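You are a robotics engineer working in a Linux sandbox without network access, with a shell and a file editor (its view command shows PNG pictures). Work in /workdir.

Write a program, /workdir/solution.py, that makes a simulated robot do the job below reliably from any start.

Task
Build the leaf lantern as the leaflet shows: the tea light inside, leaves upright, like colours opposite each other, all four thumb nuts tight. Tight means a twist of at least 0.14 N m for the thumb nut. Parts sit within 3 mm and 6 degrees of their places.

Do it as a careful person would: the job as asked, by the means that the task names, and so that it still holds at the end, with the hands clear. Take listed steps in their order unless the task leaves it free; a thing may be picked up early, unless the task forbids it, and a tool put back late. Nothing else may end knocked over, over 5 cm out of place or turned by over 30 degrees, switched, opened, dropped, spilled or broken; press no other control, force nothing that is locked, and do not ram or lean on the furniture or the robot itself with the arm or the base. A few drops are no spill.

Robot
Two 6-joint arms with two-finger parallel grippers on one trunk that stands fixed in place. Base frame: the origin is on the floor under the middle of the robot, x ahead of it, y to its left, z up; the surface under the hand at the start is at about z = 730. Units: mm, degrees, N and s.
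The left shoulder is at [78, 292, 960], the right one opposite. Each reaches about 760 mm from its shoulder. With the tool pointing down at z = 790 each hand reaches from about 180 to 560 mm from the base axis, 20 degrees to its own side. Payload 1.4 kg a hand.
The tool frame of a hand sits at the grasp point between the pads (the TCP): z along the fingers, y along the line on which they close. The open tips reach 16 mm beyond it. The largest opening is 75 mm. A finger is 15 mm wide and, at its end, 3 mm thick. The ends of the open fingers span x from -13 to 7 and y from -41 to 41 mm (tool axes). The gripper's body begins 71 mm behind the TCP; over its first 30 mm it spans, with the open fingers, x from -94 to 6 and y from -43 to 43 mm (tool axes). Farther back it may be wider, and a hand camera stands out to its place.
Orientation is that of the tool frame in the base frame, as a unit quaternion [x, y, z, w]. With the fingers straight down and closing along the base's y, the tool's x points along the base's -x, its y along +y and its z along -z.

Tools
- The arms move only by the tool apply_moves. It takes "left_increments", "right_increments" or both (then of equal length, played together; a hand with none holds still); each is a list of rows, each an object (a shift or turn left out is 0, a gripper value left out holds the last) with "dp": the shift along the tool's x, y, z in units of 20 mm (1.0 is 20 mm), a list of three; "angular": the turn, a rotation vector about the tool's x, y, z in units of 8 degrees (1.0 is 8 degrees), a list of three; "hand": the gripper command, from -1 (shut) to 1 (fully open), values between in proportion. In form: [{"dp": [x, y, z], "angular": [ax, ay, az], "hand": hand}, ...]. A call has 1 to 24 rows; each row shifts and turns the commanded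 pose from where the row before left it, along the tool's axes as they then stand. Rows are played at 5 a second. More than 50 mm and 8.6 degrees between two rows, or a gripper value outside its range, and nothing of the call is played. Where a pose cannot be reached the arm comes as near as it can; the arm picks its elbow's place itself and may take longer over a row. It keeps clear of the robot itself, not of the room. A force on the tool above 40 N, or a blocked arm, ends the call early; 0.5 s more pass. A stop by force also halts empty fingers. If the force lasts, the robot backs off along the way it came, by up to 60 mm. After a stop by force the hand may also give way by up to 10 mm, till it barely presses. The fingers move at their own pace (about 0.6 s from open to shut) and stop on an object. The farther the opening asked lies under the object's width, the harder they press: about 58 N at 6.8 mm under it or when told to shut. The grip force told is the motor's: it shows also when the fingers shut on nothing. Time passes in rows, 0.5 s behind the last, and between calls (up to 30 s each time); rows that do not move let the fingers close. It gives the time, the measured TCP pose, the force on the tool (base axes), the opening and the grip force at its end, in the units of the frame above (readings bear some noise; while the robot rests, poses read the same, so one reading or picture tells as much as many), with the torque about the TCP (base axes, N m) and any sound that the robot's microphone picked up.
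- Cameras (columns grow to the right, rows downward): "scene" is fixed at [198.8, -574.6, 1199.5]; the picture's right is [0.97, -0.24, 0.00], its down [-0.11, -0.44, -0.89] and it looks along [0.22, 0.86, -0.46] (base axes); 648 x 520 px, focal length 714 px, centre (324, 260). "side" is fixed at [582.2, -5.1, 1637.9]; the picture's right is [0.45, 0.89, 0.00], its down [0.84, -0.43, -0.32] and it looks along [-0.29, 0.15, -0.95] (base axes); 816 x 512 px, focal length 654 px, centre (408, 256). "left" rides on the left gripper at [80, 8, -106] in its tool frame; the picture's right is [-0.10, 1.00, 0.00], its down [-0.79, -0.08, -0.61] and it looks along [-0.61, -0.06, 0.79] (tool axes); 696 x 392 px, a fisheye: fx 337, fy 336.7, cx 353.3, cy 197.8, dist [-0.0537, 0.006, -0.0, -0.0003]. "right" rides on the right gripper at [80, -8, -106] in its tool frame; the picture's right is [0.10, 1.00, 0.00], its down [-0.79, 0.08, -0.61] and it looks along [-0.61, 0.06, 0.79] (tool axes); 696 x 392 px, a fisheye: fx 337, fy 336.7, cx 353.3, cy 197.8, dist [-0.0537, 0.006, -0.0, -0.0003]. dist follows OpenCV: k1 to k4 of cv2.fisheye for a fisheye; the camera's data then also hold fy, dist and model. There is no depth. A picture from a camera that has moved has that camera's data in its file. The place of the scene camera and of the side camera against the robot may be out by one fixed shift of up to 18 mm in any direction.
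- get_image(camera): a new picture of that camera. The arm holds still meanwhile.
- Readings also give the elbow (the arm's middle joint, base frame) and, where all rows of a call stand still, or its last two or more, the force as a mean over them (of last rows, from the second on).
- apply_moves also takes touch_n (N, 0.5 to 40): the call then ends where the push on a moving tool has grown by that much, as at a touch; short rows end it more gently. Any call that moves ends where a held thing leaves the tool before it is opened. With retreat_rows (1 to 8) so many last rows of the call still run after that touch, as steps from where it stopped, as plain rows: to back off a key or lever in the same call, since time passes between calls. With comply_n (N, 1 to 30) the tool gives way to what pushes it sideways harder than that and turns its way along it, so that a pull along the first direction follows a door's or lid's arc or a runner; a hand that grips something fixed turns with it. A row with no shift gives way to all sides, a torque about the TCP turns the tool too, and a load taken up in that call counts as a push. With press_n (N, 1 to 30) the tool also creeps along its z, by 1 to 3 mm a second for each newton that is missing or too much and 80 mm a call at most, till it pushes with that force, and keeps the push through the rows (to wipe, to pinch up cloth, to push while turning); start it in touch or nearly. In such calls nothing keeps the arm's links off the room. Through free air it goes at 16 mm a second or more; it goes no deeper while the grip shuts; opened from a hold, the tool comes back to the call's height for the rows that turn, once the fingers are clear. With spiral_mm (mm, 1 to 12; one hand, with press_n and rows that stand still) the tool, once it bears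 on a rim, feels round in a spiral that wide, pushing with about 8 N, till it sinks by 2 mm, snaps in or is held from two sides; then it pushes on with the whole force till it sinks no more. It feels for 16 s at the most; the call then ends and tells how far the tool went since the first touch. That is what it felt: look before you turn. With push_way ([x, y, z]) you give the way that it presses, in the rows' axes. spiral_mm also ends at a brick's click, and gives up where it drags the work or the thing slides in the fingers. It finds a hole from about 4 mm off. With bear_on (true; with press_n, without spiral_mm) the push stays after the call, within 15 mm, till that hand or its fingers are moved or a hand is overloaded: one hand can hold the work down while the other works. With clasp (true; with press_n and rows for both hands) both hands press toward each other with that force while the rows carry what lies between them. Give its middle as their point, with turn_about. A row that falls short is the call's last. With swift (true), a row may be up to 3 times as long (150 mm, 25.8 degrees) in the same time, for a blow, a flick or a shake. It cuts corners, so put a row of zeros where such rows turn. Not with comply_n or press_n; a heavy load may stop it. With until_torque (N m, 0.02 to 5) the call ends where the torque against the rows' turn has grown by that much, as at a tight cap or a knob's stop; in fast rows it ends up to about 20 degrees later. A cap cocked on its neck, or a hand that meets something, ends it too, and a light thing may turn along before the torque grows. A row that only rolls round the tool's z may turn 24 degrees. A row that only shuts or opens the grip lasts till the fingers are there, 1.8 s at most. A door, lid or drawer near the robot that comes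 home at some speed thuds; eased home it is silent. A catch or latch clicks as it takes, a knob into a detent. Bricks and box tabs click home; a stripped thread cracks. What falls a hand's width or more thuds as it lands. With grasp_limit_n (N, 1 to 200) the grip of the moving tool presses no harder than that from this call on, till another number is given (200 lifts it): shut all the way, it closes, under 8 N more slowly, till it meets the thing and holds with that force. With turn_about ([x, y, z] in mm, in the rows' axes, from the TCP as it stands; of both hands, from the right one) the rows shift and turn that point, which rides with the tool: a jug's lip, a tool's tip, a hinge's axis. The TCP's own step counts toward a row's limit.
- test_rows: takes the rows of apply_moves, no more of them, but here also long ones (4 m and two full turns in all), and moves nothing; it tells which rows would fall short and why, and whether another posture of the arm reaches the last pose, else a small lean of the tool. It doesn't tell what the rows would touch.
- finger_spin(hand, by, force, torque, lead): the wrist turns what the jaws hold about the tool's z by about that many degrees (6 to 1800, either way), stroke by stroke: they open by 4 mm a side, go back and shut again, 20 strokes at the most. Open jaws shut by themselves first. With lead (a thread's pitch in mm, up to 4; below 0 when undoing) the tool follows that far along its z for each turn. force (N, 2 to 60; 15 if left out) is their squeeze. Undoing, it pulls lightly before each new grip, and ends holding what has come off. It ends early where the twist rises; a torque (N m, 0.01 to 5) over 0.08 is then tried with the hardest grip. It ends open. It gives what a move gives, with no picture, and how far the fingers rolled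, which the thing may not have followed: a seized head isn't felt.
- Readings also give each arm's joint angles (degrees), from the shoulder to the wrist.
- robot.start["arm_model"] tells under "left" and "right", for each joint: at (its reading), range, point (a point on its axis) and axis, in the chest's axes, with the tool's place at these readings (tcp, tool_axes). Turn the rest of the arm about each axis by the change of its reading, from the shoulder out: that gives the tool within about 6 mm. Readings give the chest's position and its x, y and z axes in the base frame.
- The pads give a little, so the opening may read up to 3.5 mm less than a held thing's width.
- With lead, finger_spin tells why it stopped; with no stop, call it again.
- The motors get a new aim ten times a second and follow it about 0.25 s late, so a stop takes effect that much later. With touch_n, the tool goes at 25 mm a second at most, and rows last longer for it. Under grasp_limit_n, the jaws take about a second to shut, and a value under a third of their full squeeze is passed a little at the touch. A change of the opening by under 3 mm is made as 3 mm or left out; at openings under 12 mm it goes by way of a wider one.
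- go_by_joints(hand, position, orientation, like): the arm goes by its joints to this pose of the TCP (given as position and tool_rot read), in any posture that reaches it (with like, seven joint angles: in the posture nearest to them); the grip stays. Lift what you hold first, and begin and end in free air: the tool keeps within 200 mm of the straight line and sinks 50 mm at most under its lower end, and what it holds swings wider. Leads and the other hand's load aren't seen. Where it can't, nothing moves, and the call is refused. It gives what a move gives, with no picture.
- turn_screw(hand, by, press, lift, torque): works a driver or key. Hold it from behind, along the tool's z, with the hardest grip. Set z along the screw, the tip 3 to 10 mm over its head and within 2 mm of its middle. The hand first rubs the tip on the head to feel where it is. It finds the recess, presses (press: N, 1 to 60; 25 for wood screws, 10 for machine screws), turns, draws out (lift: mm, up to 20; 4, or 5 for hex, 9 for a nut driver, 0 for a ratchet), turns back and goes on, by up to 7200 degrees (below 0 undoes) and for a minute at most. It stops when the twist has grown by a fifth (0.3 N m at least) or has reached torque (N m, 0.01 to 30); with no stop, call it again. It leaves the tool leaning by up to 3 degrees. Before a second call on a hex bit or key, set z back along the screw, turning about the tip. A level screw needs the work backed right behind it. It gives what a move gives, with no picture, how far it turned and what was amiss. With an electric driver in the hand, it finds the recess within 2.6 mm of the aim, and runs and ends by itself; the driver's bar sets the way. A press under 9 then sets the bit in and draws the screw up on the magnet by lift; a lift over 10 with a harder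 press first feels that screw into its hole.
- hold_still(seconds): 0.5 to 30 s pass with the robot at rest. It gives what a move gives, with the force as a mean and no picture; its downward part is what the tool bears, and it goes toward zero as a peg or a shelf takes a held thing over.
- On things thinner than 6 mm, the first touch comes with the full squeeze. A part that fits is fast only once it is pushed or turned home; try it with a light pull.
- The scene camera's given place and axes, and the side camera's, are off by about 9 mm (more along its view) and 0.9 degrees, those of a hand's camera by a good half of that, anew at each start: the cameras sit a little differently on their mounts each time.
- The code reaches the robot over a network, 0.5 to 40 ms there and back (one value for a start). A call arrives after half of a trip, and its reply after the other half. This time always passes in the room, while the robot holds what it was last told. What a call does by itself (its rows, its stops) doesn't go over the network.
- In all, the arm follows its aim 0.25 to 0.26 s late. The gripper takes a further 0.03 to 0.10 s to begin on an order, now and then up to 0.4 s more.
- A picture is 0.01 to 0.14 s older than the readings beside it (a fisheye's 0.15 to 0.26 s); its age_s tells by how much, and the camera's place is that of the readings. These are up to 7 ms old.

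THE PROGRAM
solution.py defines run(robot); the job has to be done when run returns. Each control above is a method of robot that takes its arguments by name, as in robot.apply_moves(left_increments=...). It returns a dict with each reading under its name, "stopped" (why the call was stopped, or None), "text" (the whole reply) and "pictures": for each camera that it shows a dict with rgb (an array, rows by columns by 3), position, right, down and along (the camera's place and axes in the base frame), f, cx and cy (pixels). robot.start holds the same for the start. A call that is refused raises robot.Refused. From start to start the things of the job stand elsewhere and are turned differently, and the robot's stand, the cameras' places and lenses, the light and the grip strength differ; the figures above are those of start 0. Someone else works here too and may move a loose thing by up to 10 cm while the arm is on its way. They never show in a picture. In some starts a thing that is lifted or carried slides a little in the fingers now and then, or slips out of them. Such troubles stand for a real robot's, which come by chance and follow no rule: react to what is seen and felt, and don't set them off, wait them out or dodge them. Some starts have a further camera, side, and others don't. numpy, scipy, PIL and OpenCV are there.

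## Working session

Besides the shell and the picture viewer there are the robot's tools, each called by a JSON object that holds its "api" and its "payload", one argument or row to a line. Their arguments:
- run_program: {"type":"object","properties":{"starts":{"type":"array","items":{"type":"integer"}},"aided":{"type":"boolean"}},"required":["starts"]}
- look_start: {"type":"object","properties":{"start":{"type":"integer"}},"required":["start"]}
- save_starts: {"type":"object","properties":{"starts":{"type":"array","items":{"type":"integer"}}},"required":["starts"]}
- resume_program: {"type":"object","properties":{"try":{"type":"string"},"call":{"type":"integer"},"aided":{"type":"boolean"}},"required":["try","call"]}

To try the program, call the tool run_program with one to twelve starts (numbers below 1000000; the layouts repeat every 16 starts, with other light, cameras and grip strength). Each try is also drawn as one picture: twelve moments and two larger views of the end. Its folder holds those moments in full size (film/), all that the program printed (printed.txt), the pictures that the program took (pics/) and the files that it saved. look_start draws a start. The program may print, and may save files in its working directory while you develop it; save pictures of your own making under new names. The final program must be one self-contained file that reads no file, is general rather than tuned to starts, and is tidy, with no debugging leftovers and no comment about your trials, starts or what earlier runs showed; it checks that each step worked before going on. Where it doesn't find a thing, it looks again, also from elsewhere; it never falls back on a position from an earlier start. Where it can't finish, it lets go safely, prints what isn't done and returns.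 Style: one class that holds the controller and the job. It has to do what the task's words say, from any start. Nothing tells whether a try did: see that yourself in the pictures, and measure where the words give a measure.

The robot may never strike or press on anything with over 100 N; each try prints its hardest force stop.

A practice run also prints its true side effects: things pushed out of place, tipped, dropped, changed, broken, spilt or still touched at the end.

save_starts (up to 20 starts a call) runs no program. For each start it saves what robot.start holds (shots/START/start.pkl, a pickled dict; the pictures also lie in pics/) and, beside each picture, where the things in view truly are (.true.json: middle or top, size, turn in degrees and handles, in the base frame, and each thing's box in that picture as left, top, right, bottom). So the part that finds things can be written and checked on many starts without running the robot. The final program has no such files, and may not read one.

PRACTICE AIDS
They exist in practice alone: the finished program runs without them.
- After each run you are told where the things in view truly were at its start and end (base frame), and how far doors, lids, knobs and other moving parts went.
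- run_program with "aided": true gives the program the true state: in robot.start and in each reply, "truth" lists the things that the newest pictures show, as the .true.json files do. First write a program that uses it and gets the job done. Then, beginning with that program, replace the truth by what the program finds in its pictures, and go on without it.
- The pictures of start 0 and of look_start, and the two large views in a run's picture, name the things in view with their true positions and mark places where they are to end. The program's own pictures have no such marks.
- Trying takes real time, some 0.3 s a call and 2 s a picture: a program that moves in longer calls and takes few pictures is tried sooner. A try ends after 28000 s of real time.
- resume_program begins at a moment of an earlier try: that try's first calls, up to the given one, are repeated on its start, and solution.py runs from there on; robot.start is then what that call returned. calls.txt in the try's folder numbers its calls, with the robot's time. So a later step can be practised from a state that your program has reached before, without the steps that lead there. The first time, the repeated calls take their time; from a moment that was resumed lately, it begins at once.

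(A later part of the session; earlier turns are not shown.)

```bash
cd /workdir; cat src/a_geometry.py src/b1_kit.py
```

```text
"""Builds the leaf lantern with two arms, guided by the cameras on the hands.

All poses are 4 x 4 matrices in mm. The frame of the job is the robot's base frame with the
work board fixed in it; every look fits the outlines of the known parts to the pictures, which
gives the true pose of the hands and of the parts, whatever the arms' own readings say.
"""
from contextlib import suppress
from copy import copy
from functools import lru_cache
from itertools import islice, product
from types import SimpleNamespace

import cv2
import numpy as np
from scipy.linalg import block_diag
from scipy.spatial import ConvexHull, cKDTree
from scipy.spatial.transform import Rotation

HANDS = ("left", "right")
OTHER = {"left": "right", "right": "left"}
SIDE = {"left": 1, "right": -1}
X, Y, Z = np.eye(3)


# ---------------------------------------------------------------------------- poses

def turn(vector):
    """Rotation matrix of a rotation vector in degrees."""
    return cv2.Rodrigues(np.radians(np.asarray(vector, float)))[0]


def turn_of(matrix):
    """Rotation vector, in degrees, of a rotation matrix or a pose."""
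    return Rotation.from_matrix(matrix[:3, :3]).as_rotvec(degrees=True)


def pose(position=(0, 0, 0), rotation=np.eye(3)):
    result = np.eye(4)
    result[:3, :3], result[:3, 3] = rotation, position
    return result


def upright(position, yaw=0.0):
    return pose(position, turn(Z * yaw))


def pointing(position, yaw=0.0, tilt=0.0, roll=0.0):
    """Tool pose: fingers down, tilted toward the heading yaw and rolled about that heading."""
    return pose(position, turn(Z * yaw) @ turn(X * roll) @ turn(-Y * tilt) @ np.diag([-1.0, 1, -1]))


def inverse(frame):
    return pose(-frame[:3, :3].T @ frame[:3, 3], frame[:3, :3].T)


def place(frame, points):
    return np.asarray(points, float) @ frame[:3, :3].T + frame[:3, 3]


def shifted(frame, shift):
    return pose(frame[:3, 3] + shift, frame[:3, :3])


def nudged(frame, twist):
    """The frame shifted and turned along its own axes."""
    return frame @ pose(twist[:3], turn(twist[3:]))


def twist_between(start, end):
    step = inverse(start) @ end
    return np.r_[step[:3, 3], turn_of(step)]


def between(start, end, share):
    return nudged(start, share * twist_between(start, end))


def carried_spread(frame, doubt):
    """Covariance of a pose whose doubt is given along and about the axes of a frame fixed in it."""
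    rotation, lever = frame[:3, :3], np.cross(frame[:3, 3], np.radians(frame[:3, :3].T)).T
    effect = np.block([[rotation, lever], [np.zeros((3, 3)), rotation]])
    return effect @ np.diag(np.square(doubt)) @ effect.T


def yaw_of(frame):
    return np.degrees(np.arctan2(frame[1, 0], frame[0, 0]))


def lean_of(frame):
    return np.degrees(np.arccos(np.clip(frame[2, 2], -1, 1)))


def wrap(angle, period=360.0):
    return (angle + period / 2) % period - period / 2


def length(vectors):
    return np.linalg.norm(vectors, axis=-1)


def unit(vectors):
    return vectors / (length(vectors)[..., None] + 1e-12)


def circle(count):
    angles = (np.arange(count) + 0.5) * 2 * np.pi / count
    return np.stack([np.cos(angles), np.sin(angles), 0 * angles], 1)


# ---------------------------------------------------------------------------- lenses

def project(lens, points):
    """Pixels of points given in a camera's frame."""
    x, y, z = np.moveaxis(points, -1, 0)
    if lens.get("model") != "fisheye":
        z = np.maximum(z, 1e-6)
        return np.stack([lens["f"] * x / z + lens["cx"], lens["f"] * y / z + lens["cy"]], -1)
    radius = np.hypot(x, y) + 1e-9
    angle = np.minimum(np.arctan2(radius, z), 1.6)
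    scale = angle * np.polyval([*lens["dist"][::-1], 1], angle ** 2) / radius
    return np.stack([lens["f"] * scale * x + lens["cx"], lens["fy"] * scale * y + lens["cy"]], -1)


def camera_pose(picture):
    axes = np.array([picture["right"], picture["down"], picture["along"]]).T
    return pose(picture["position"], Rotation.from_matrix(axes).as_matrix())


# ---------------------------------------------------------------------------- shapes
# A shape is a list of pieces. An edge sample is a row of point, tangent and the normals of the
# two faces that meet there; a barrel is a round wall, whose outline depends on the viewpoint; a
# solid is a convex lump that hides what lies behind it.

def edge(start, end, face, other_face, step=3.0):
    start, end = np.array(start, float), np.array(end, float)
    count = max(1, int(length(end - start) / step))
    points = start + (np.arange(count)[:, None] + 1) / (count + 1) * (end - start)
    return [("edge", np.hstack([points, np.tile(np.r_[unit(end - start), face, other_face], (count, 1))]))]


def rim(corners, height, facing=1, step=3.0):
    """Edges of a level polygon: anticlockwise round a lump, clockwise round a hollow."""
    pieces = []
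    for a, b in zip(corners, np.roll(corners, -1, 0)):
        a, b = np.r_[a, height], np.r_[b, height]
        pieces += edge(a, b, unit(np.cross(b - a, Z)), facing * Z, step)
    return pieces


def rectangle(half_x, half_y, x=0.0, y=0.0):
    return np.array([[-1, -1], [1, -1], [1, 1], [-1, 1]]) * [half_x, half_y] + [x, y]


def uprights(corners, low, high, step=3.0):
    pieces = []
    for before, here, after in zip(np.roll(corners, 1, 0), corners, np.roll(corners, -1, 0)):
        faces = [unit(np.cross(np.r_[side, 0], Z)) for side in (here - before, after - here)]
        pieces += edge(np.r_[here, low], np.r_[here, high], *faces, step)
    return pieces


def solid(points):
    points = np.array(points, float)
    planes = np.unique(ConvexHull(points).equations.round(6), axis=0)
    middle = (points.min(0) + points.max(0)) / 2
    return [("solid", SimpleNamespace(points=points, planes=planes, middle=middle, radius=length(points - middle).max()))]


def lump(corners, low, high):
    return solid([[*corner, z] for corner in corners for z in (low, high)])


def block(corners, low, high, step=3.0):
    return rim(corners, high, 1, step) + rim(corners, low, -1, step) + uprights(corners, low, high, step) + lump(corners, low, high)


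def ring(radius, height, facing=1, outward=1, x=0.0, y=0.0, step=2.0):
    out = circle(max(8, int(2 * np.pi * radius / step)))
    return [("edge", np.hstack([radius * out + [x, y, height], np.cross(Z, out), outward * out, 0 * out + facing * Z]))]


def barrel(radius, low, high, x=0.0, y=0.0, step=3.0):
    count = max(2, int((high - low) / step))
    heights = low + (high - low) * (np.arange(count) + 1) / (count + 1)
    return [("barrel", np.array([[x, y, z, radius] for z in heights]))] + lump(radius * circle(12)[:, :2] + [x, y], low, high)


def drum(radius, low, high, step=2.0):
    return ring(radius, high, 1, step=step) + ring(radius, low, -1, step=step) + barrel(radius, low, high, step=step)


def shape(pieces, dark=False):
    def of(kind):
        return [piece for name, piece in pieces if name == kind]
    return SimpleNamespace(edges=np.vstack(of("edge") + [np.zeros((0, 12))]), barrels=np.vstack(of("barrel") + [np.zeros((0, 4))]),
                           solids=of("solid"), dark=dark)


def outline(form, eye):
    """Points, tangents and outward directions (zero on a crease) of the edges that face the eye, and which are dark inside."""
    points, tangents, one, two = np.split(form.edges, 4, 1)
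    sight = unit(eye - points)
    first, second = (sight * one).sum(1), (sight * two).sum(1)
    seen = np.maximum(first, second) > 0.03
    outward = (one + two) * (np.minimum(first, second) < 0)[:, None]
    axis, radius = form.barrels[:, :3], form.barrels[:, 3:]
    toward = (eye - axis) * [1, 1, 0]
    cosine = np.minimum(radius / (length(toward)[:, None] + 1e-9), 1)
    walls = [unit(toward) * cosine + side * np.cross(Z, unit(toward)) * np.sqrt(1 - cosine ** 2) for side in (1, -1)]
    return (np.vstack([points[seen], *(axis + radius * wall for wall in walls)]), np.vstack([tangents[seen], np.tile(Z, (2 * len(axis), 1))]),
            np.vstack([outward[seen], *walls]), np.repeat([form.dark, False], [seen.sum(), 2 * len(axis)]))


def hidden(form, eye, points, margin):
    """Which points the shape, grown by the margin, hides from the eye (all in its own frame)."""
    result = np.zeros(len(points), bool)
    rays = points - eye
    squares = (rays ** 2).sum(1)
    for body in form.solids:
        share = np.clip(rays @ (body.middle - eye) / squares, 0, 1)
        near = np.nonzero(length(eye + share[:, None] * rays - body.middle) < body.radius + 2 * abs(margin))[0]
        if len(near):
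            slope = rays[near] @ body.planes[:, :3].T
            slope[np.abs(slope) < 1e-9] = 1e-9
            crossing = (margin - body.planes @ np.r_[eye, 1]) / slope
            enter = np.where(slope < 0, crossing, 0).max(1)
            result[near] |= enter < np.minimum(np.where(slope > 0, crossing, 1).min(1), 1)
    return result


# ---------------------------------------------------------------------------- the kit
# Each part has its origin in the middle of its foot. The board's is in the middle of its top.

BOARD_TOP = 739.0                           # about; in the robot's frame
BOARD, TABLE = np.array([175.0, 360.0]), -9.0  # half the board's size, and the height of the table under it
MAT = np.array([55.0, 0.0, 1.0])            # middle of the mat's top on the board
BASE_TOP, SEAT, ROD_TIP = 15.0, 11.0, 126.0  # heights on the base: its top, its hollows, the rods' tips
CORNERS = rectangle(50, 50)                 # the rods
POST_HEIGHT, PANE_HEIGHT, NUT_HEIGHT, DOME_PLUG = 100.0, 98.0, 14.1, 10.0
ROOF_PLATE, ROOF_HEIGHT, COLLAR = 5.7, 21.8, 26.0
ROOF_SEAT = SEAT + POST_HEIGHT
NUT_DOWN = ROOF_SEAT + ROOF_PLATE
NUT_LEAD_IN, NUT_GRIP, PITCH = 3.4, 4.0, 1.0  # how far a nut slips on unturned, how high the fingertips hold it, its thread
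CELL = 1.5                                  # grid on which things are searched for
PAD = np.array([0.0, 0.0, 7.0])             # middle of the pads in the tool frame


def board_shape():
    return shape(rim(rectangle(95, 95, *MAT[:2]), MAT[2], step=4) + rim(rectangle(*BOARD), 0, step=12))


def room_shape():
    """The racks, and the leaflet that leans back behind the board."""
    pieces = lump(rectangle(18, 108, -50, 232.5), 0, 12)
    for y in (-265, -205):
        pieces += lump(rectangle(83, 6, 62.5, y), 0, 21)
    for step in range(12):
        pieces += lump(rectangle(80, 360, 280 + 13 * step), TABLE, 25 * step + 15)
    return shape(pieces)


def base_shape():
    pieces = block(rectangle(66, 66), 0, BASE_TOP)
    for x, y in CORNERS:
        pieces += barrel(3, BASE_TOP, ROD_TIP - 10, x, y, step=4) + barrel(3, ROD_TIP - 10, ROD_TIP - 1, x, y, step=1.5)
    return shape(pieces, dark=True)


def post_shape():
    quarter = np.array([[-10, -10], [-2.2, -10], [-2.2, -6], [2.2, -6], [2.2, -10]])
    section = np.vstack([quarter @ turn(Z * angle)[:2, :2].T for angle in (0, 90, 180, 270)])
    square = rectangle(10, 10)
    return shape(rim(section, POST_HEIGHT, 1, 2) + rim(section, 0, -1, 2) + uprights(square, 0, POST_HEIGHT)
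                 + lump(square, 0, POST_HEIGHT), dark=True)


def pane_shape():
    return shape(block(rectangle(43, 1.5), 0, PANE_HEIGHT), dark=True)


def roof_shape():
    pieces = block(rectangle(66, 66), 0, ROOF_PLATE) + barrel(COLLAR, ROOF_PLATE, ROOF_HEIGHT)
    pieces += ring(19.9, ROOF_HEIGHT, outward=-1) + ring(COLLAR, ROOF_HEIGHT)
    return shape(pieces, dark=True)


def nut_shape():
    bore = ring(3.3, NUT_HEIGHT, outward=-1, step=1) + ring(3.3, 0, -1, -1, step=1)
    return shape(drum(10.8, 4, NUT_HEIGHT, 1.5) + bore + ring(6.8, 0, -1, step=2.5) + barrel(6.8, 0, 4))


def light_shape():
    return shape(drum(18.3, 0, 16) + lump(3.5 * circle(6)[:, :2], 16, 33))


def dome_shape():
    cap = np.vstack([29 * circle(16) + (DOME_PLUG + 1) * Z, 8 * circle(16) + 21.5 * Z])
    return shape(ring(29, DOME_PLUG + 1) + ring(5.5, 36.7, step=1) + barrel(6, 22, 36, step=1.5) + solid(cap)
                 + lump(18 * circle(12)[:, :2], 0, DOME_PLUG))


def platform_shape():
    """The front of the robot, in its own frame."""
    pieces = lump(rectangle(155, 410), BOARD_TOP, 863)
    for side in (-1, 1):
        pieces += lump(65 * circle(12)[:, :2] + [60, 300 * side], 868, 1030)
    return shape(pieces)


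def gripper_shape(opening):
    """The outlines of the fingers as the hand's own camera sees them, and the bulk of the hand."""
    pieces = []
    for side in (-1, 1):
        def at(x, y, z):
            return np.array([x, side * (opening / 2 + y), z])
        tip, knuckle, root = at(7, 2.89, 16), at(7.1, 7.65, -11.7), at(7.05, 21.95, -46.1)
        pieces += edge(tip, knuckle, X, side * Y, 1.5) + edge(knuckle, root, X, side * Y, 1.5)
        pieces += edge(at(-19, 0.15, -1), at(-48, 2.05, -33), -side * Y, -X + Z, 1.5)
        pieces += edge(at(7, 1.3, 16), at(7, 2.5, 16), X, Z)
        pieces += solid([tip, knuckle, at(7, 0, 16), at(-8, 0, 16), at(-8, 3, 16), at(7, 0, -11.7), at(-29, 1, -11.7), at(-29, 6, -11.7)])
        pieces += solid([knuckle, at(7, 0, -11.7), at(-29, 1, -11.7), at(-29, 6, -11.7), *(at(x, y, -51) for x in (-70, 7) for y in (3, 24))])
        pieces += solid([at(x, y, z) for x in (-94, 7) for y in (3, 25) for z in (-50, -71)])
    pieces += lump(rectangle(50, 44, -44), -101, -68) + lump(36 * circle(8)[:, :2] + [-44, 0], -260, -101)
    pieces += lump(rectangle(38, 12, 30), -132, -108)
    return shape(pieces, dark=True)


def skin(form, spacing=6.0):
    """Points that cover the solids of a shape."""
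    points = []
    for body in form.solids:
        for a, b, c in body.points[ConvexHull(body.points).simplices]:
            count = int(max(length(b - a), length(c - a), length(c - b)) / spacing) + 1
            shares = np.array([(i, j) for i in range(count + 1) for j in range(count + 1 - i)]) / count
            points.append(a + shares @ [b - a, c - a])
    points = np.vstack(points)
    return points[np.unique((points / (0.6 * spacing)).round(), axis=0, return_index=True)[1]]


@lru_cache(maxsize=None)
def gripper_skin(opening):
    return skin(shape([("solid", body) for body in gripper_shape(opening).solids] + lump(rectangle(17, 24, 82), -126, -90)))


def grip(height, tilt, yaw=0.0, roll=0.0):
    """Tool pose in a part's frame with the middle of the pads at that height."""
    return pointing(height * Z, yaw, tilt, roll) @ pose(-PAD)


def grip_above(height, tilt, yaw=0.0):
    """The same, with the lowest corner of the fingers at that height."""
    return grip(height + 9 * np.cos(np.radians(tilt)) + 7.5 * abs(np.sin(np.radians(tilt))), tilt, yaw)


def squared(tool):
    """The grip that this one turns into once the part is free to lie flat against the pads."""
    pads = tool @ pose(PAD)
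    return pose(pads[:3, 3], turn(np.degrees(np.cross(pads[:3, 1], unit(pads[:3, 1] * [1, 1, 0])))) @ pads[:3, :3]) @ pose(-PAD)


def centred(tool, square):
    """The same for a grip as it was seen, with the part's axis midway between the pads and, if it is square, a face flat on them."""
    pads = tool @ pose(PAD)
    across = unit(pads[:3, 1] * [1, 1, 0]).round(0 if square else 9)
    return pose(pads[:3, 3] - (pads[:3, 3] @ across) * across, turn(np.degrees(np.cross(pads[:3, 1], across))) @ pads[:3, :3]) @ pose(-PAD)


def stance(top, height, symmetry):
    """The level outline that a part shows at that height when it stands upright."""
    edges = shape(top).edges
    return SimpleNamespace(edges=edges, height=height, radius=length(edges[:, :2]).max(), yaws=list(np.arange(0, symmetry, 2.5)) or [0.0])


def kind(form, title, material, jaws, rise, lift, symmetry, grips, upright_stance, leans=(), waist=0.0, paint=None):
    """What the robot needs to know about a kind of part.

    jaws holds what they read on it, what they need to go round it, and to leave it; they come down to it from rise mm above; lift
    frees it from where it stands; it looks the same after a turn of symmetry degrees; grips are pairs of a cost and a tool pose in its
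    frame. When it has fallen, it rests at one of the leans, and is taken at the height of its waist. paint are points of its material."""
    points = skin(form)
    middle = (points.min(0) + points.max(0)) / 2
    if paint is None:
        paint = points[np.linspace(0, len(points) - 1, 50).astype(int)]
        paint = paint - 1.5 * unit(paint - middle)
    return SimpleNamespace(form=form, skin=points, middle=middle, small=length(points - middle).max() < 40, title=title, material=material,
                           paint=paint, width=jaws[0], opening=jaws[1], release=jaws[2], rise=rise, lift=lift, grips=grips,
                           turns=[upright([0, 0, 0], yaw) for yaw in range(0, 360, symmetry)], stance=upright_stance, leans=(0, *leans), waist=waist)


def leaning(kind, tool):
    """How a part, held with this grip, stands on the board: a small one leans as far as the hand needs to stay clear of the board."""
    tilt = np.degrees(np.arctan2(-tool[2, 0], -tool[2, 2]))
    lean = pose(rotation=turn(kind.small * (tilt - np.clip(tilt, -30, 44)) * tool[:3, 1]))
    return shifted(lean, -min(place(lean, kind.skin)[:, 2].min(), place(lean @ tool, gripper_skin(kind.release))[:, 2].min() - 1.5) * Z)


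def seat(frame, entry=0.0, hover=25.0, parent="base", sweep=0, free=False):
    """A place for a part. From entry mm above, it is guided; it comes down from hover mm above; there it is turned by sweep degrees.
    On a free one it may stand turned any way."""
    return SimpleNamespace(frame=frame, entry=entry, hover=hover, parent=parent, sweep=sweep, free=free)


TILTS = (0, 10, 20, 30, 40, -15, -30)
PLATE = rim(rectangle(66, 66), 0, step=CELL)
COLLAR_GRIPS = [(abs(t - 20) / 5, grip_above(ROOF_PLATE + 2.5, t, yaw)) for t in TILTS[:5] for yaw in range(0, 360, 15)]
KINDS = {
    "base": kind(base_shape(), "base", "black", (5, 24, 22), 55, 0, 360,
                 [(abs(t - 20) / 5, pose([*corner, 0]) @ grip(90, t, np.degrees(np.arctan2(*-corner[::-1])) + yaw))
                  for t in TILTS[:5] for corner in CORNERS for yaw in range(-75, 76, 25)], stance(PLATE, BASE_TOP, 90)),
    "lantern": kind(base_shape(), "lantern", "black", (50.5, 70, 66), 35, 8, 360,
                    [(cost, pose(ROOF_SEAT * Z) @ tool) for cost, tool in COLLAR_GRIPS], stance(PLATE, ROOF_SEAT + ROOF_PLATE, 90)),
    "light": kind(light_shape(), "tea light", "white", (35.5, 52, 41), 45, 45, 15,
                  [(abs(t - 10) / 5, grip_above(5, t)) for t in (*TILTS, 25, 35)], stance(ring(18.3, 0, step=1), 16, 0), (90, 132), 8,
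                  np.vstack([radius * circle(12) + 15 * Z for radius in (8, 12, 16)])),
    "post": kind(post_shape(), "post", "black", (19.3, 35, 30), 48, 45, 90,
                 [(abs(t - 20) / 5 + (h - 70) / 5, grip(h, t)) for t in range(0, 51, 5) for h in (70, 84)],
                 stance(rim(rectangle(10, 10), 0, step=1), POST_HEIGHT, 90), (90,), 76),
    "pane": kind(pane_shape(), "pane", "black", (2.1, 22, 14), 32, 36, 180,
                 [(abs(t - 15) / 5, grip(86, t)) for t in range(0, 51, 5)]
                 + [(t / 5 + 4 + 0.8 * abs(roll), pointing((PANE_HEIGHT - 3) * Z, 0, t, roll) @ pose(-13 * Z))
                    for t in (0, 10, 20) for roll in range(-21, 22, 2) if abs(roll) > 2],
                 None, (90,), paint=shape(rim(rectangle(40, 46, 0, 49), 0, step=7)).edges[:, [0, 2, 1]]),
    "roof": kind(roof_shape(), "roof", "black", (50.5, 70, 64), 45, 45, 90,
                 [entry for k, entry in enumerate(COLLAR_GRIPS) if k % 24 < 6], stance(PLATE, ROOF_PLATE, 90), (180,)),
    "nut": kind(nut_shape(), "thumb nut", "brass", (20, 35, 32), 45, 45, 15, [(abs(t - 10) / 4, grip_above(NUT_GRIP, t)) for t in TILTS],
                stance(ring(10.8, 0, step=1), NUT_HEIGHT, 0), (90, 180), 9),
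    "dome": kind(dome_shape(), "dome", "brass", (11, 28, 24), 45, 45, 15, [(abs(t - 15) / 5, grip_above(24, t)) for t in TILTS],
                 stance(ring(29, 0, step=1), DOME_PLUG + 1, 0), (45, 130), 30),
}
POSTS, PANES, NUTS = ([f"{name}{k}" for k in range(4)] for name in ("post", "pane", "nut"))
LIGHT_SEAT = seat(pose(12 * Z), 3, 120)
POST_SEATS = [seat(pose([*CORNERS[k], SEAT]), ROD_TIP - SEAT, 125) for k in (1, 2, 0, 3)]
PANE_SEATS = [seat(upright([x, y, SEAT], 90 * (y == 0)), POST_HEIGHT, 110) for x, y in ((50, 0), (0, 50), (0, -50), (-50, 0))]
NUT_SEATS = [seat(pose([*CORNERS[k], ROD_TIP - NUT_LEAD_IN]), NUT_LEAD_IN, 18, sweep=60) for k in (1, 3, 2, 0)]
PIN_SPOTS = [turn(Z * yaw) @ [53, along, NUT_DOWN] for yaw in (0, 90, 180, 270) for along in (-20, 0, 20)]
RACK_SLOTS = [seat(upright([-5 + 45 * k, -235, 0], 90), 21, 32, None) for k in range(4)]
ROOF_PLACE = seat(pose(ROOF_SEAT * Z), ROD_TIP - ROOF_SEAT, 25)
DOME_SEAT = seat(pose((ROOF_SEAT + ROOF_HEIGHT - DOME_PLUG) * Z), DOME_PLUG, 22)
```

```bash
cd /workdir; cat src/b2_arm.py src/c_class.py
```

```text
# ---------------------------------------------------------------------------- the arms

SHOULDER = np.array([60.1, 300.0, 959.9])
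SHOULDER_OFFSET, UPPER_ARM, FOREARM, WRIST_LINK, ELBOW_BEND = 20.0, 264.0, 252.2, 74.0, 13.76
WRIST = np.array([-44.0, 0.0, -166.3])      # in the tool frame
MOTOR = skin(shape(lump(rectangle(32, 31, -62), -34, 34)), 15)   # sticks out of the wrist, and does not roll with the hand
JOINT_LOW, JOINT_HIGH = np.array([-140, -85, 5, -85, 8, -108]), np.array([140, 112, 170, 86, 172, 108])


def joints_of(hand, tool):
    """Joint angles for a tool pose in the robot's frame, and about how many mm it is from a limit."""
    wrist = place(tool, WRIST) - SHOULDER * [1, SIDE[hand], 1]
    heading = np.degrees(np.arctan2(wrist[1], wrist[0]))
    axes = turn(-Z * heading) @ tool[:3, :3]
    pitch = np.arctan2(-axes[2, 2], axes[0, 2])
    out = np.hypot(*wrist[:2]) - SHOULDER_OFFSET - WRIST_LINK * np.cos(pitch)
    up = wrist[2] + WRIST_LINK * np.sin(pitch)
    span = np.hypot(out, up)
    elbow = np.arccos(np.clip((span ** 2 - UPPER_ARM ** 2 - FOREARM ** 2) / (2 * UPPER_ARM * FOREARM), -1, 1))
    lift = np.arctan2(out, up) - np.arctan2(FOREARM * np.sin(elbow), UPPER_ARM + FOREARM * np.cos(elbow))
    back = -np.array([np.sin(pitch), 0, np.cos(pitch)]) @ axes
    lift, elbow, pitch, swing, roll = np.degrees([lift, elbow, pitch, np.arcsin(axes[1, 2]), np.arctan2(-back[1], back[0])])
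    elbow += ELBOW_BEND
    angles = np.array([heading, lift, elbow, pitch + 90 - lift - elbow, 90 - swing, roll])
    return angles, min(UPPER_ARM + FOREARM - span, 4 * np.minimum(angles - JOINT_LOW, JOINT_HIGH - angles).min())


def tool_of(hand, angles):
    """Tool pose in the robot's frame for these joint angles."""
    heading, lift, elbow, bend, swing, roll = angles
    slopes = np.radians([lift, lift + elbow - ELBOW_BEND, lift + elbow + bend])
    links = np.array([UPPER_ARM, FOREARM, WRIST_LINK])
    wrist = turn(Z * heading) @ [SHOULDER_OFFSET + links @ np.sin(slopes), 0, links @ np.cos(slopes)]
    axes = turn(Z * heading) @ turn(Y * (lift + elbow + bend)) @ turn(X * (swing - 90)) @ turn(Z * roll)
    return pose(SHOULDER * [1, SIDE[hand], 1] + wrist - axes @ WRIST, axes)


def arcs(hand, start, end):
    """Ways from one posture to another, as rows of joint angles, each with how high it arches; the flattest first."""
    shares = np.linspace(0, 1, 41)[1:, None]
    yield 0, start + shares * (end - start)
    for rise, (ramp, wait) in product((6, 12, 20, 30), ((0.4, 0.12), (0.15, 0.045), (0.25, 0.25))):
        level = start + np.clip((shares - wait) / (1 - 2 * wait), 0, 1) * (end - start)
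        arch = rise * np.minimum(np.minimum(shares, 1 - shares) / ramp, 1)
        for draw in (0, 0.35, -0.35):
            yield rise, np.clip(level + arch * [0, -1, draw, draw, 0, 0], JOINT_LOW, JOINT_HIGH)
        raised = [joints_of(hand, shifted(tool_of(hand, angles), 5 * height * Z)) for angles, height in zip(level, arch)]
        if min(margin for _, margin in raised) > 3:
            yield rise, np.array([angles for angles, _ in raised])


def with_motor(bulk, roll):
    """These points of a hand and those of its wrist's motor, in the tool frame."""
    return np.vstack([bulk, WRIST + MOTOR @ turn(Z * roll)])


def arm_balls(hand, tool, opening):
    """Centres and radii of balls that cover an arm, in the robot's frame."""
    heading, lift, elbow, bend, _, roll = joints_of(hand, tool)[0]
    slopes = np.radians([lift, lift + elbow - ELBOW_BEND, lift + elbow + bend])
    links = np.c_[np.sin(slopes), 0 * slopes, np.cos(slopes)] * np.c_[[UPPER_ARM, FOREARM, WRIST_LINK]]
    steps = np.cumsum(np.repeat(links / np.c_[[6, 6, 2]], [6, 6, 2], 0), 0) + SHOULDER_OFFSET * X
    centres = place(upright(SHOULDER * [1, SIDE[hand], 1], heading), steps)
    own = np.array([[x, side * y, z, radius] for side in (-1, 1) for x, y, z, radius in (
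        (-3, opening / 2, 0, 19), (-15, opening / 2 + 5, -38, 30), (-60, opening / 2 + 5, -55, 30), (-15, 22, -85, 38), (-70, 22, -85, 38),
        (-44, 0, -130, 45), (30, 0, -120, 20), (82, 6, -108, 32))] + [[*WRIST + MOTOR.mean(0) @ turn(Z * roll), 42]])
    return np.vstack([np.c_[centres, np.full(len(centres), 55)], np.c_[place(tool, own[:, :3]), own[:, 3]]])


def meets_robot(tool, opening):
    """Whether a hand at this pose, in the robot's frame, would come nearer to the trunk or a shoulder than the arms allow."""
    x, y, z = place(tool, gripper_skin(round(opening))).T
    return ((x < 169) & (z < 877) | (np.hypot(x - SHOULDER[0], np.abs(y) - SHOULDER[1]) < 75) & (z < 1030)).any()


# An arm is off by: fixed offsets of its joints, their play and sag at the present posture, the
# place of the robot against the board, and the place of the fingers on the wrist.
ARM_DOUBT = np.array([0.3, 0.5, 0.5, 2.5, 2.0, 3.0, 0.12, 0.04, 0.07, 0.13, 0.13, 0.1,
                      25, 25, 4, 0.5, 0.7, 4, 0.8, 0.8, 0.8, 0.2, 0.2, 0.2])
PLAY_RANGE = np.array([0.5, 25, 25, 25, 25, 25])     # joint travel over which the play is forgotten
LOOK_DOUBT = np.array([0.2, 0.2, 0.2, 0.04, 0.04, 0.04])
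IN_GRIP = np.array([0.6, 0.3, 0.6, 0.4, 1.5, 0.6])   # how a thing can move between the pads
SEATED = np.array([0.4, 0.4, 0.4, 0.3, 0.3, 0.8])    # how a part can move in its seat
ON_ROD = np.array([0.25, 0.25, 0.4, 0.05, 0.05, 0.01])  # how a nut can move on its rod
FLAT = np.array([1.0, 1.0, 0.02, 0.01, 0.01, 1.0])   # how a thing that lies flat can move
TIPPED = np.array([1.0, 1.0, 0.3, 0.3, 0.3, 1.0])    # and one that lies across an edge
PROPPED = np.array([1.0, 1.0, 1.0, 1.5, 1.5, 1.5])   # and one that leans on something
FULL_SQUEEZE, PINCH = 200, 26               # in N
NUT_SQUEEZE = 50                            # under this, the fingers slip on a nut before its thread is harmed
TIGHT = 0.27                                # twist for the nuts in N m, with a margin for the friction in the joints
FREE_TURNS = 5.5                            # turns that a nut surely runs before it meets the roof
TRIES = 8

# Poses of the left hand, as position, heading and tilt in the robot's frame; the right one mirrors them.
REST = ((290, 420, 970), 0, 0)
VANTAGES = (((400, 280, 940), 0, 5), ((420, 100, 940), 0, 10), ((350, 30, 940), 5, 8), ((310, 150, 950), -10, 12),
            ((260, 150, 950), -90, -10), ((440, 180, 940), -75, 10), ((420, 360, 950), -80, 0),
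            ((270, 330, 950), -90, -10), ((250, 20, 945), -80, 0), ((340, 110, 930), -35, 20), ((300, 150, 950), 70, 0), ((300, 330, 950), 0, -5))


def mirrored(hand, position, yaw, tilt):
    return pointing(np.multiply(position, [1, SIDE[hand], 1]), SIDE[hand] * yaw, tilt)


def lying(parent, local, slack, rest=None):
    """How a part lies: on what, in which pose, how freely, and about which pose it stays if it does."""
    return {"parent": parent, "local": local, "slack": slack, "rest": rest}


def seated(seat):
    return lying(seat.parent, seat.frame, ON_ROD) if seat.sweep else lying(seat.parent, seat.frame, SEATED, seat.frame)


class LanternBuilder:
    """The controller of both arms, and the job."""

    class Trouble(Exception):
        """A step did not work."""

    def __init__(self, robot):
        self.robot, self.reply = robot, robot.start
        self.parts, self.arms, self.missing = {}, {}, {}
        self.site, self.red, self.handled = pose(MAT), set(), None
        self.twists, self.turned, self.barred = {name: [] for name in NUTS}, dict.fromkeys(NUTS, 0.0), []
        for hand in HANDS:
            reading = self.reading(hand)
            self.arms[hand] = SimpleNamespace(
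                aim=reading, angles=joints_of(hand, reading)[0], opening=None, offsets=np.zeros(6), play=np.zeros(6),
                stand=np.eye(4), tool=np.eye(4), spread=np.diag(ARM_DOUBT ** 2), mount=None, load=None, held_width=0.0, release=0.0,
                watching=False)
            self.add(hand, None, reading)
        self.note(robot.start)

    # ------------------------------------------------------------------------ where the hands truly are

    def reading(self, hand):
        return pose(self.reply[hand + "_position"], Rotation.from_quat(self.reply[hand + "_tool_rot"]).as_matrix())

    def width(self, hand):
        return self.reply[hand + "_grip_width"]

    def true_pose(self, hand, reading, change=np.zeros(24)):
        """Where the tool is, over the board, when it reads like this."""
        arm = self.arms[hand]
        angles = joints_of(hand, reading)[0]
        bent = inverse(tool_of(hand, angles)) @ tool_of(hand, angles + arm.offsets + arm.play + change[:6] + change[6:12])
        return nudged(np.eye(4), change[12:18]) @ arm.stand @ reading @ bent @ nudged(arm.tool, change[18:])

    def reading_for(self, hand, goal, rounds=3):
        reading = inverse(self.arms[hand].stand) @ goal
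        for _ in range(rounds):
            reading = reading @ inverse(self.true_pose(hand, reading)) @ goal
        return reading

    def sensitivity(self, hand):
        reading = self.reading(hand)
        here = self.true_pose(hand, reading)
        return np.array([twist_between(here, self.true_pose(hand, reading, 0.01 * change)) for change in np.eye(24)]).T / 0.01

    def expected(self, hand):
        effect = self.sensitivity(hand)
        return self.true_pose(hand, self.reading(hand)), effect @ self.arms[hand].spread @ effect.T + np.diag(LOOK_DOUBT ** 2)

    def learn(self, hand, mean, spread):
        """Kalman update of the arm's errors with the pose that a look has given the hand."""
        arm, seen = self.arms[hand], self.parts[hand]
        gain = arm.spread @ self.sensitivity(hand).T @ np.linalg.inv(spread)
        change = gain @ twist_between(mean, seen.local)
        arm.spread = arm.spread - gain @ (spread - seen.spread) @ gain.T
        arm.offsets, arm.play = arm.offsets + change[:6], arm.play + change[6:12]
        arm.stand, arm.tool = nudged(np.eye(4), change[12:18]) @ arm.stand, nudged(arm.tool, change[18:])

    def note(self, reply):
        """Takes in the readings of a reply."""
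        self.reply = reply
        for hand, arm in self.arms.items():
            angles = joints_of(hand, self.reading(hand))[0]
            kept = np.ones(24)
            kept[6:12] = np.exp(-np.maximum(np.abs(angles - arm.angles) - 0.05, 0) / PLAY_RANGE)
            arm.angles, arm.play = angles, arm.play * kept[6:12]
            arm.spread = arm.spread * np.outer(kept, kept) + np.diag((1 - kept ** 2) * ARM_DOUBT ** 2)
            self.parts[hand].local = self.true_pose(hand, self.reading(hand))
            if arm.opening is None or abs(arm.opening - self.width(hand)) > 0.4:
                arm.opening = self.width(hand)
                self.parts[hand].form = gripper_shape(arm.opening)

    # ------------------------------------------------------------------------ moving

    def run_rows(self, hand, aims, opening=None, rest=1, pace=35.0, swing=8.0, **options):
        """Leads the commanded pose through these poses."""
        arm = self.arms[hand]
        steps, last = [], arm.aim
        for aim in aims:
            twist = twist_between(last, aim)
            count = int(max(length(twist[:3]) / pace, length(twist[3:]) / swing)) + 1
            steps += [between(last, aim, (k + 1) / count) for k in range(count)]
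            last = aim
        steps += [last] * rest
        while steps:
            batch, steps = steps[:24], steps[24:]
            twists = [twist_between(a, b) for a, b in zip([arm.aim] + batch, batch)]
            rows = [{"dp": (twist[:3] / 20).round(6).tolist(), "angular": (twist[3:] / 8).round(6).tolist()} for twist in twists]
            if opening is not None:
                rows[0]["hand"] = float(np.clip(opening / 37.5 - 1, -1, 1))
            self.note(self.robot.apply_moves(**{hand + "_increments": rows}, **options))
            cut_short = self.reply["stopped"] or any("out of reach" in key for key in self.reply)
            arm.aim = self.reading(hand) if cut_short else batch[-1]
            self.check_load(hand)
            if cut_short:
                self.bar(hand, self.true_pose(hand, last), f"did not get there: {self.reply['stopped'] or 'out of reach'}")

    def bar(self, hand, goal, reason):
        """Gives up on a pose; later plans keep away from it."""
        self.barred.append((hand, goal))
        raise self.Trouble(f"the {hand} hand {reason}")

    def check_load(self, hand):
        name = self.arms[hand].load
        if name and (self.width(hand) < self.arms[hand].held_width - 1.4 or "left the tool" in (self.reply["stopped"] or "")):
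            self.arms[hand].load = None
            self.lose(name, "slipped out of the fingers")

    def go(self, hand, goal, **options):
        self.run_rows(hand, [self.reading_for(hand, goal)], **options)

    def set_opening(self, hand, opening, **options):
        self.run_rows(hand, [], opening, **options)

    def correct(self, hand, goal, gain=1.0, **options):
        """A short move from where the hand truly is, which keeps the lead of the command over the tool."""
        here = self.where(hand)
        if length((goal - here)[:2, 3]) > 65:
            self.bar(hand, goal, "is far from its work")
        step = inverse(self.reading_for(hand, here)) @ self.reading_for(hand, between(here, goal, gain))
        self.run_rows(hand, [self.arms[hand].aim @ step], **options)

    # ------------------------------------------------------------------------ keeping clear

    def skyline(self, margin, without=(), floor=TABLE, extra=()):
        """Height of what stands around, grown sideways by the margin, as a function of points."""
        bodies = [np.c_[rectangle(*BOARD), np.zeros(4)], np.c_[rectangle(95, 95, *MAT[:2]), np.ones(4)], *extra]
        for name, part in self.parts.items():
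            if not set(self.chain(name)) & {*HANDS, *without}:
                bodies += [place(self.where(name), body.points) for body in part.form.solids]
        heights, corner = np.full((901, 1301), TABLE, np.float32), np.array([500, 650])
        for points in sorted(bodies, key=lambda points: points[:, 2].max()):
            cv2.fillConvexPoly(heights, cv2.convexHull((16 * (points[:, :2] + corner)[:, ::-1]).astype(np.int32)), points[:, 2].max(), shift=4)
        heights = np.maximum(cv2.dilate(heights, cv2.getStructuringElement(cv2.MORPH_ELLIPSE, (2 * margin + 1,) * 2)), floor)

        def height(points):
            cells = np.clip((points[..., :2] + corner + 0.5).astype(int), 0, [900, 1300])
            return heights[cells[..., 0], cells[..., 1]]
        return height

    def bulk(self, hand, opening):
        """Points all over the hand and its load, in the tool frame."""
        loads = [place(inverse(self.where(hand)) @ self.where(name), part.kind.skin)
                 for name, part in self.parts.items() if hand in list(self.chain(name))[1:]]
        return np.vstack([gripper_skin(round(opening)), *loads])

    @staticmethod
    def headroom(bulk, goals, skyline):
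        return min((points[:, 2] - skyline(points)).min() for points in (place(goal, bulk) for goal in goals))

    def reach(self, hand, goals):
        """About how many mm the hardest of these poses lies within the arm's reach."""
        return min(joints_of(hand, self.reading_for(hand, goal, 1))[1] for goal in goals)

    def gaps(self, hand, goals, others, openings=(75, 75)):
        """Distances between the arms, with this hand at each of the goals and the other one at each of the others."""
        mine = np.array([self.balls(hand, goal, openings[0]) for goal in goals])[:, None, :, None]
        theirs = np.array([self.balls(OTHER[hand], goal, openings[1]) for goal in others])[:, None]
        return np.array([(length(balls[..., :3] - theirs[..., :3]) - balls[..., 3] - theirs[..., 3]).min((1, 2)) for balls in mine])

    def balls(self, hand, goal, opening):
        balls = arm_balls(hand, self.reading_for(hand, goal, 1), opening)
        balls[:, :3] = place(self.arms[hand].stand, balls[:, :3])
        return np.vstack([balls, np.r_[place(goal, 25 * Z), 85]]) if self.arms[hand].load else balls

    def park(self, hand):
        rest = mirrored(hand, *REST)
        if length(twist_between(rest, self.arms[hand].aim)) > 20:
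            self.travel(hand, self.true_pose(hand, rest), clearance=-np.inf)

    def crowded(self, hand, goals, opening, clearance):
        return self.gaps(hand, goals, [self.where(OTHER[hand])], (opening, self.width(OTHER[hand]))).min() < clearance

    def make_room(self, hand, goals, opening=75):
        if self.crowded(hand, goals, opening, 28):
            self.park(OTHER[hand])

    def travel(self, hand, goal, opening=None, clearance=28):
        """Takes the hand from one pose in free air to another, on an arc over whatever is in between.

        The other hand gives way first, if it would be passed with less than that clearance."""
        if length(twist_between(goal, self.where(hand))) < 12 and (opening is None or abs(opening - self.width(hand)) < 2):
            return
        aim, self.arms[hand].watching = self.reading_for(hand, goal), False
        start, end = joints_of(hand, self.arms[hand].aim)[0], joints_of(hand, aim)[0]
        span = self.width(hand) if opening is None else opening
        bulk, tight, wide = self.bulk(hand, span), self.skyline(1), self.skyline(10, floor=28)
        best = (np.inf, None)
        for rise, angles in arcs(hand, start, end):
            if rise >= best[0]:
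                break
            rolls, path = angles[:, 5], [tool_of(hand, step) for step in angles]
            poses = [self.true_pose(hand, step) for step in path]
            points = np.array([place(step, with_motor(bulk, roll)) for step, roll in zip(poses, rolls)])
            cost = rise + 2 * np.clip(12 - (points[..., 2] - wide(points)).min(1), 0, 25).sum()
            if cost < best[0] and (points[..., 2] > tight(points)).all() and not any(meets_robot(step, span) for step in path[2:]):
                crowded = self.crowded(hand, poses[3::2], span, clearance)
                best = min(best, (cost + 60 * crowded, path, crowded), key=lambda option: option[0])
        if best[1] is None:
            self.bar(hand, goal, "finds no free way")
        if best[2]:
            self.park(OTHER[hand])
        aims, last = [], self.arms[hand].aim
        for step, following in zip(best[1], best[1][1:]):
            twist = twist_between(last, following)
            if length(twist[:3]) > 30 or length(twist[3:]) > 7.5:
                aims.append(step)
                last = step
        self.run_rows(hand, aims + [aim], opening)
        if length(twist_between(aim, self.reading(hand))[:3]) > 7:
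            self.arms[hand].aim = self.reading(hand)
```

```bash
cd /workdir; cat src/d_vision.py
```

```text
    # ------------------------------------------------------------------------ seeing

    def add(self, name, form, local, parent=None, slack=None):
        self.parts[name] = SimpleNamespace(kind=KINDS.get(name.rstrip("0123")), form=form, local=local, parent=parent, rest=None, slack=slack,
                                           spread=np.zeros((6, 6)), support=0.0, marks=0.0, haunts=[], lost_at=local[:3, 3])

    def chain(self, name):
        while name:
            yield name
            name = self.parts[name].parent

    def family(self, name):
        """The part and all that moves with it."""
        return [other for other in self.parts if name in self.chain(other)]

    def where(self, name):
        frame = np.eye(4)
        for link in self.chain(name):
            frame = self.parts[link].local @ frame
        return frame

    def attach(self, name, parent):
        """From now on the part moves with that parent."""
        part = self.parts[name]
        part.local, part.parent = inverse(self.where(parent)) @ self.where(name), parent

    def eye(self, view):
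        return self.where(view.hand) @ self.arms[view.hand].mount if view.hand else view.eye

    def silhouette(self, view, names, margin):
        """The pixels that these parts cover, with a margin."""
        covered = np.zeros(view.inside.shape, np.uint8)
        for name in names:
            for body in self.parts[name].form.solids:
                points = place(inverse(self.eye(view)) @ self.where(name), body.points)
                points = (points[:, None, None] + np.linspace(0, 1, 5)[:, None] * (points[:, None] - points[:, None, None])).reshape(-1, 3)
                points = points[points[:, 2] > 0.3 * length(points)]
                if len(points) > 2:
                    cv2.fillConvexPoly(covered, cv2.convexHull(project(view.lens, points).astype(np.int32)), 1)
        return cv2.dilate(covered, np.ones((2 * margin + 1,) * 2)) > 0

    def freeze(self, view):
        """Keeps a view good for later, when its hand has moved on."""
        view.inside = (cv2.erode(view.inside.astype(np.uint8), np.ones((7, 7))) > 0) & ~self.silhouette(view, HANDS, 3)
        view.eye, view.hand = self.eye(view), None
        return view

    @staticmethod
    def develop(hand, picture):
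        rgb = picture["rgb"].astype(np.float32)
        rows, columns = np.indices(rgb.shape[:2])
        inside = np.hypot(columns - picture["cx"], rows - picture["cy"]) < 0.99 * picture["f"]
        inside[:3], inside[-3:], inside[:, :3], inside[:, -3:] = False, False, False, False
        return SimpleNamespace(hand=hand, lens=picture, rgb=rgb, inside=inside)

    def in_sight(self, view, points, through=None):
        """Pixels of the points, and which of them the picture shows, if it could see through that part."""
        eye = self.eye(view)
        pixels = project(view.lens, place(inverse(eye), points))
        height, width = view.inside.shape
        cells = np.clip(pixels.round().astype(int), 0, [width - 1, height - 1])
        shown = view.inside[cells[:, 1], cells[:, 0]]
        for name, part in self.parts.items():
            if name in HANDS and not view.hand or name == through:
                continue
            frame = inverse(self.where(name))
            rest = np.nonzero(shown)[0]
            local, origin = place(frame, points[rest]), place(frame, eye[:3, 3])
            blocked = hidden(part.form, origin, local, -0.4)
            if name in HANDS:
                near = length(local) < 40
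                blocked |= ~near & hidden(part.form, origin, local, 1.5)
            shown[rest[blocked]] = False
        return pixels, shown

    def match(self, view, names, reach):
        """Pairs the samples on the outlines of these parts with edges found within reach pixels."""
        eye = self.eye(view)
        rows, owners = [], []
        for name in names:
            frame, form = self.where(name), self.parts[name].form
            points, tangents, outward, dark = outline(form, place(inverse(frame), eye[:3, 3]))
            rows.append(np.hstack([points, place(frame, points), tangents @ frame[:3, :3].T, outward @ frame[:3, :3].T, dark[:, None]]))
            owners += [name] * len(points)
        rows, owners = np.vstack(rows), np.array(owners)
        pixels, shown = self.in_sight(view, rows[:, 3:6])
        local, points, tangents, outward, dark = np.split(rows[shown], [3, 6, 9, 12], 1)
        pixels, owners, dark = pixels[shown], owners[shown], dark[:, 0] > 0
        if not len(pixels):
            return None
        along, outside = (project(view.lens, place(inverse(eye), points + 0.2 * way)) - pixels for way in (tangents, outward))
        density = np.minimum(length(along) / 0.2, 1.0)
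        along = unit(along)
        across = along[:, ::-1] * [1, -1]
        across[(across * outside).sum(1) < 0] *= -1
        crease = length(outward) == 0

        # A crease close beside another edge would be mistaken for it.
        a, b = cKDTree(pixels).query_pairs(max(3.5, min(reach, 6)), output_type="ndarray").T
        beside = (np.abs((along[a] * along[b]).sum(1)) > 0.9) & (np.abs(((pixels[a] - pixels[b]) * across[a]).sum(1)) > 0.6)
        crowded = np.zeros(len(pixels), bool)
        crowded[a[beside]] = crowded[b[beside]] = True

        steps = np.arange(-reach - 1.25, reach + 1.3, 0.5)
        profile = 0
        for slide in (-0.8, 0, 0.8):
            spots = (pixels[:, None] + steps[:, None] * across[:, None] + slide * along[:, None]).astype(np.float32)
            profile = profile + cv2.remap(view.rgb, spots, None, cv2.INTER_CUBIC, borderMode=cv2.BORDER_REPLICATE) / 3
        light = (np.maximum(profile, 0) / 255) ** 2.2
        change = profile[:, 3:] - profile[:, :-3]
        slope, contrast = length(light[:, 3:] - light[:, :-3]), length(change)[:, 1:-1]
        offsets = (steps[3:] + steps[:-3])[1:-1] / 2
        peak = (slope[:, 1:-1] >= slope[:, :-2]) & (slope[:, 1:-1] > slope[:, 2:])
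        brighter = np.maximum(change[..., 0], change[..., 0] - change[..., 2])[:, 1:-1] > 0
        peak &= np.where((dark & ~crease)[:, None], brighter | (contrast < 15), True)
        peak &= np.where((dark & crease)[:, None], contrast < 60, True)
        score = peak * np.sqrt(contrast) * np.exp(-0.5 * (offsets / reach) ** 2)
        index, best = np.arange(len(pixels)), score.argmax(1)
        low, top, high = (slope[index, best + k] for k in range(3))
        offset = offsets[best] + 0.25 * (low - high) / np.minimum(low - 2 * top + high, -1e-9)
        strength = np.where(score.max(1) > 0, contrast[index, best], 0)
        usable = ~(crease & crowded)
        weight = usable * (strength > 5) * density * np.minimum(strength / 20, 1) ** 2
        return SimpleNamespace(view=view, owners=owners, local=local, across=across, weight=weight, telling=usable * density * ~crease,
                               pixels=pixels + np.clip(offset, -reach - 1, reach + 1)[:, None] * across)

    def misfit(self, marks, free):
        """Distances from the outlines to their edges, in pixels, and how they change with the free poses."""
        eye = self.eye(marks.view)
        points = np.zeros_like(marks.local)
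        links = {}
        for name in set(marks.owners):
            own = marks.owners == name
            points[own] = place(self.where(name), marks.local[own])
            for link in self.chain(name):
                links[link] = links.get(link, 0) + own
        links[marks.view.hand] = links.get(marks.view.hand, 0) - np.ones(len(points))
        pixels = project(marks.view.lens, place(inverse(eye), points + np.vstack([np.zeros(3), 0.01 * np.eye(3)])[:, None]))
        errors = ((pixels - marks.pixels) * marks.across).sum(-1)
        gradient = (errors[1:] - errors[0]).T / 0.01
        jacobian = np.zeros((len(points), len(free), 6))
        for slot, name in enumerate(free):
            if name in links:
                frame = self.where(name)
                pull = gradient @ frame[:3, :3] * links[name][:, None]
                jacobian[:, slot] = np.hstack([pull, np.radians(np.cross(place(inverse(frame), points), pull))])
        return errors[0], jacobian.reshape(len(points), -1)

    def fit(self, views, priors, names, reaches):
        """Moves parts and hands until the outlines of the named parts lie on the edges in the pictures.

        priors gives, for each one that may move, its likeliest pose and the covariance of that."""
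        stiffness = block_diag(*[np.linalg.inv(spread) for _, spread in priors.values()])
        for reach in reaches:
            found = [marks for marks in (self.match(view, names, reach) for view in views) if marks]
            tolerance = max(0.5, reach / 4)
            for _ in range(3):
                normal = stiffness.copy()
                pull = stiffness @ np.concatenate([twist_between(mean, self.parts[name].local) for name, (mean, _) in priors.items()])
                for marks in found:
                    errors, jacobian = self.misfit(marks, priors)
                    weight = marks.weight / (1 + (errors / tolerance) ** 2) ** 1.5 / (1.5 * tolerance) ** 2
                    normal += jacobian.T @ (jacobian * weight[:, None])
                    pull += jacobian.T @ (weight * errors)
                for name, step in zip(priors, np.linalg.solve(normal, -pull).reshape(-1, 6)):
                    self.parts[name].local = nudged(self.parts[name].local, step)
        spread = np.linalg.inv(normal)
        for slot, name in enumerate(priors):
            self.parts[name].spread = spread[6 * slot:6 * slot + 6, 6 * slot:6 * slot + 6]
        agreed = [(marks, (np.abs(self.misfit(marks, priors)[0]) < 1.0) & (marks.weight > 0)) for marks in found]
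        for name in names:
            part = self.parts[name]
            part.marks = sum((marks.telling * (marks.owners == name)).sum() for marks in found)
            part.support = sum((marks.telling * good * (marks.owners == name)).sum() for marks, good in agreed) / max(part.marks, 1e-9)
        return found

    def snap(self, hand):
        return self.develop(hand, self.robot.get_image(camera=hand)["pictures"][hand])

    def study(self, views, names, reaches=(6, 3, 2), slack=None):
        """Fits the hands and the named parts to the views, and teaches the arms' models what that shows."""
        hands = [view.hand for view in views if view.hand]
        priors = {hand: self.expected(hand) for hand in hands}
        for name in names:
            part = self.parts[name]
            give = (slack or {}).get(name, part.slack)
            held = part.parent in HANDS
            priors[name] = (part.local if part.rest is None else part.rest,
                            carried_spread(inverse(part.local) @ pose(PAD) if held else np.eye(4), give))
        found = self.fit(views, priors, ["board", *names], reaches)
        if self.parts["board"].support < 0.65 and self.follow_board(views, priors, names):
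            priors.update({hand: self.expected(hand) for hand in hands})
            found = self.fit(views, priors, ["board", *names], reaches)
        if self.parts["board"].support > 0.55:
            for hand in hands:
                self.learn(hand, *priors[hand])
        return found

    def follow_board(self, views, priors, names):
        """The board lies loose on the table. Where it fits badly, sees whether it has slid, and returns whether so."""
        board, before = self.parts["board"], self.parts["board"].support
        if board.marks < 40:
            return False
        kept = {name: copy(part) for name, part in self.parts.items()}
        self.note(self.reply)
        self.fit(views, {"board": (board.local, np.diag(np.square([8, 8, 0.3, 0.1, 0.1, 1.5])))}, ["board"], (24, 16, 10, 6, 3, 2))
        slide = inverse(upright([*board.local[:2, 3], 0], yaw_of(board.local)))
        slid = board.support > max(0.75, before + 0.2) and np.diag(board.spread)[:2].max() < 1
        for name, part in kept.items():
            vars(self.parts[name]).update(vars(part))
        if slid:
            for arm in self.arms.values():
                arm.stand = slide @ arm.stand
            self.parts["platform"].local = slide @ self.parts["platform"].local
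            self.note(self.reply)
            for name in names:
                self.parts[name].local = priors[name][0]
        return slid

    def agreement(self, name):
        """Share of the outlines of a part and its family that lay on edges at the last fit, and how much of them was in sight."""
        parts = [self.parts[other] for other in self.family(name)]
        marks = sum(part.marks for part in parts)
        return sum(part.support * part.marks for part in parts) / max(marks, 1e-9), marks

    def regain(self, views, name, guesses):
        """Tries other poses for a part that fits badly. Returns whether one was clearly better."""
        part = self.parts[name]
        spread = carried_spread(inverse(part.local) @ pose(PAD) if part.parent in HANDS else np.eye(4), 3 * np.array(part.slack))
        best, before = (self.agreement(name)[0] + 0.1, part.local), part.local
        for guess in guesses:
            part.local = guess
            self.fit(views, {name: (guess, spread)}, self.family(name), (8, 4, 2))
            share, marks = self.agreement(name)
            if share > max(best[0], 0.55) and marks > 20:
                best = (share, part.local)
        part.local = best[1]
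        return part.local is not before
```

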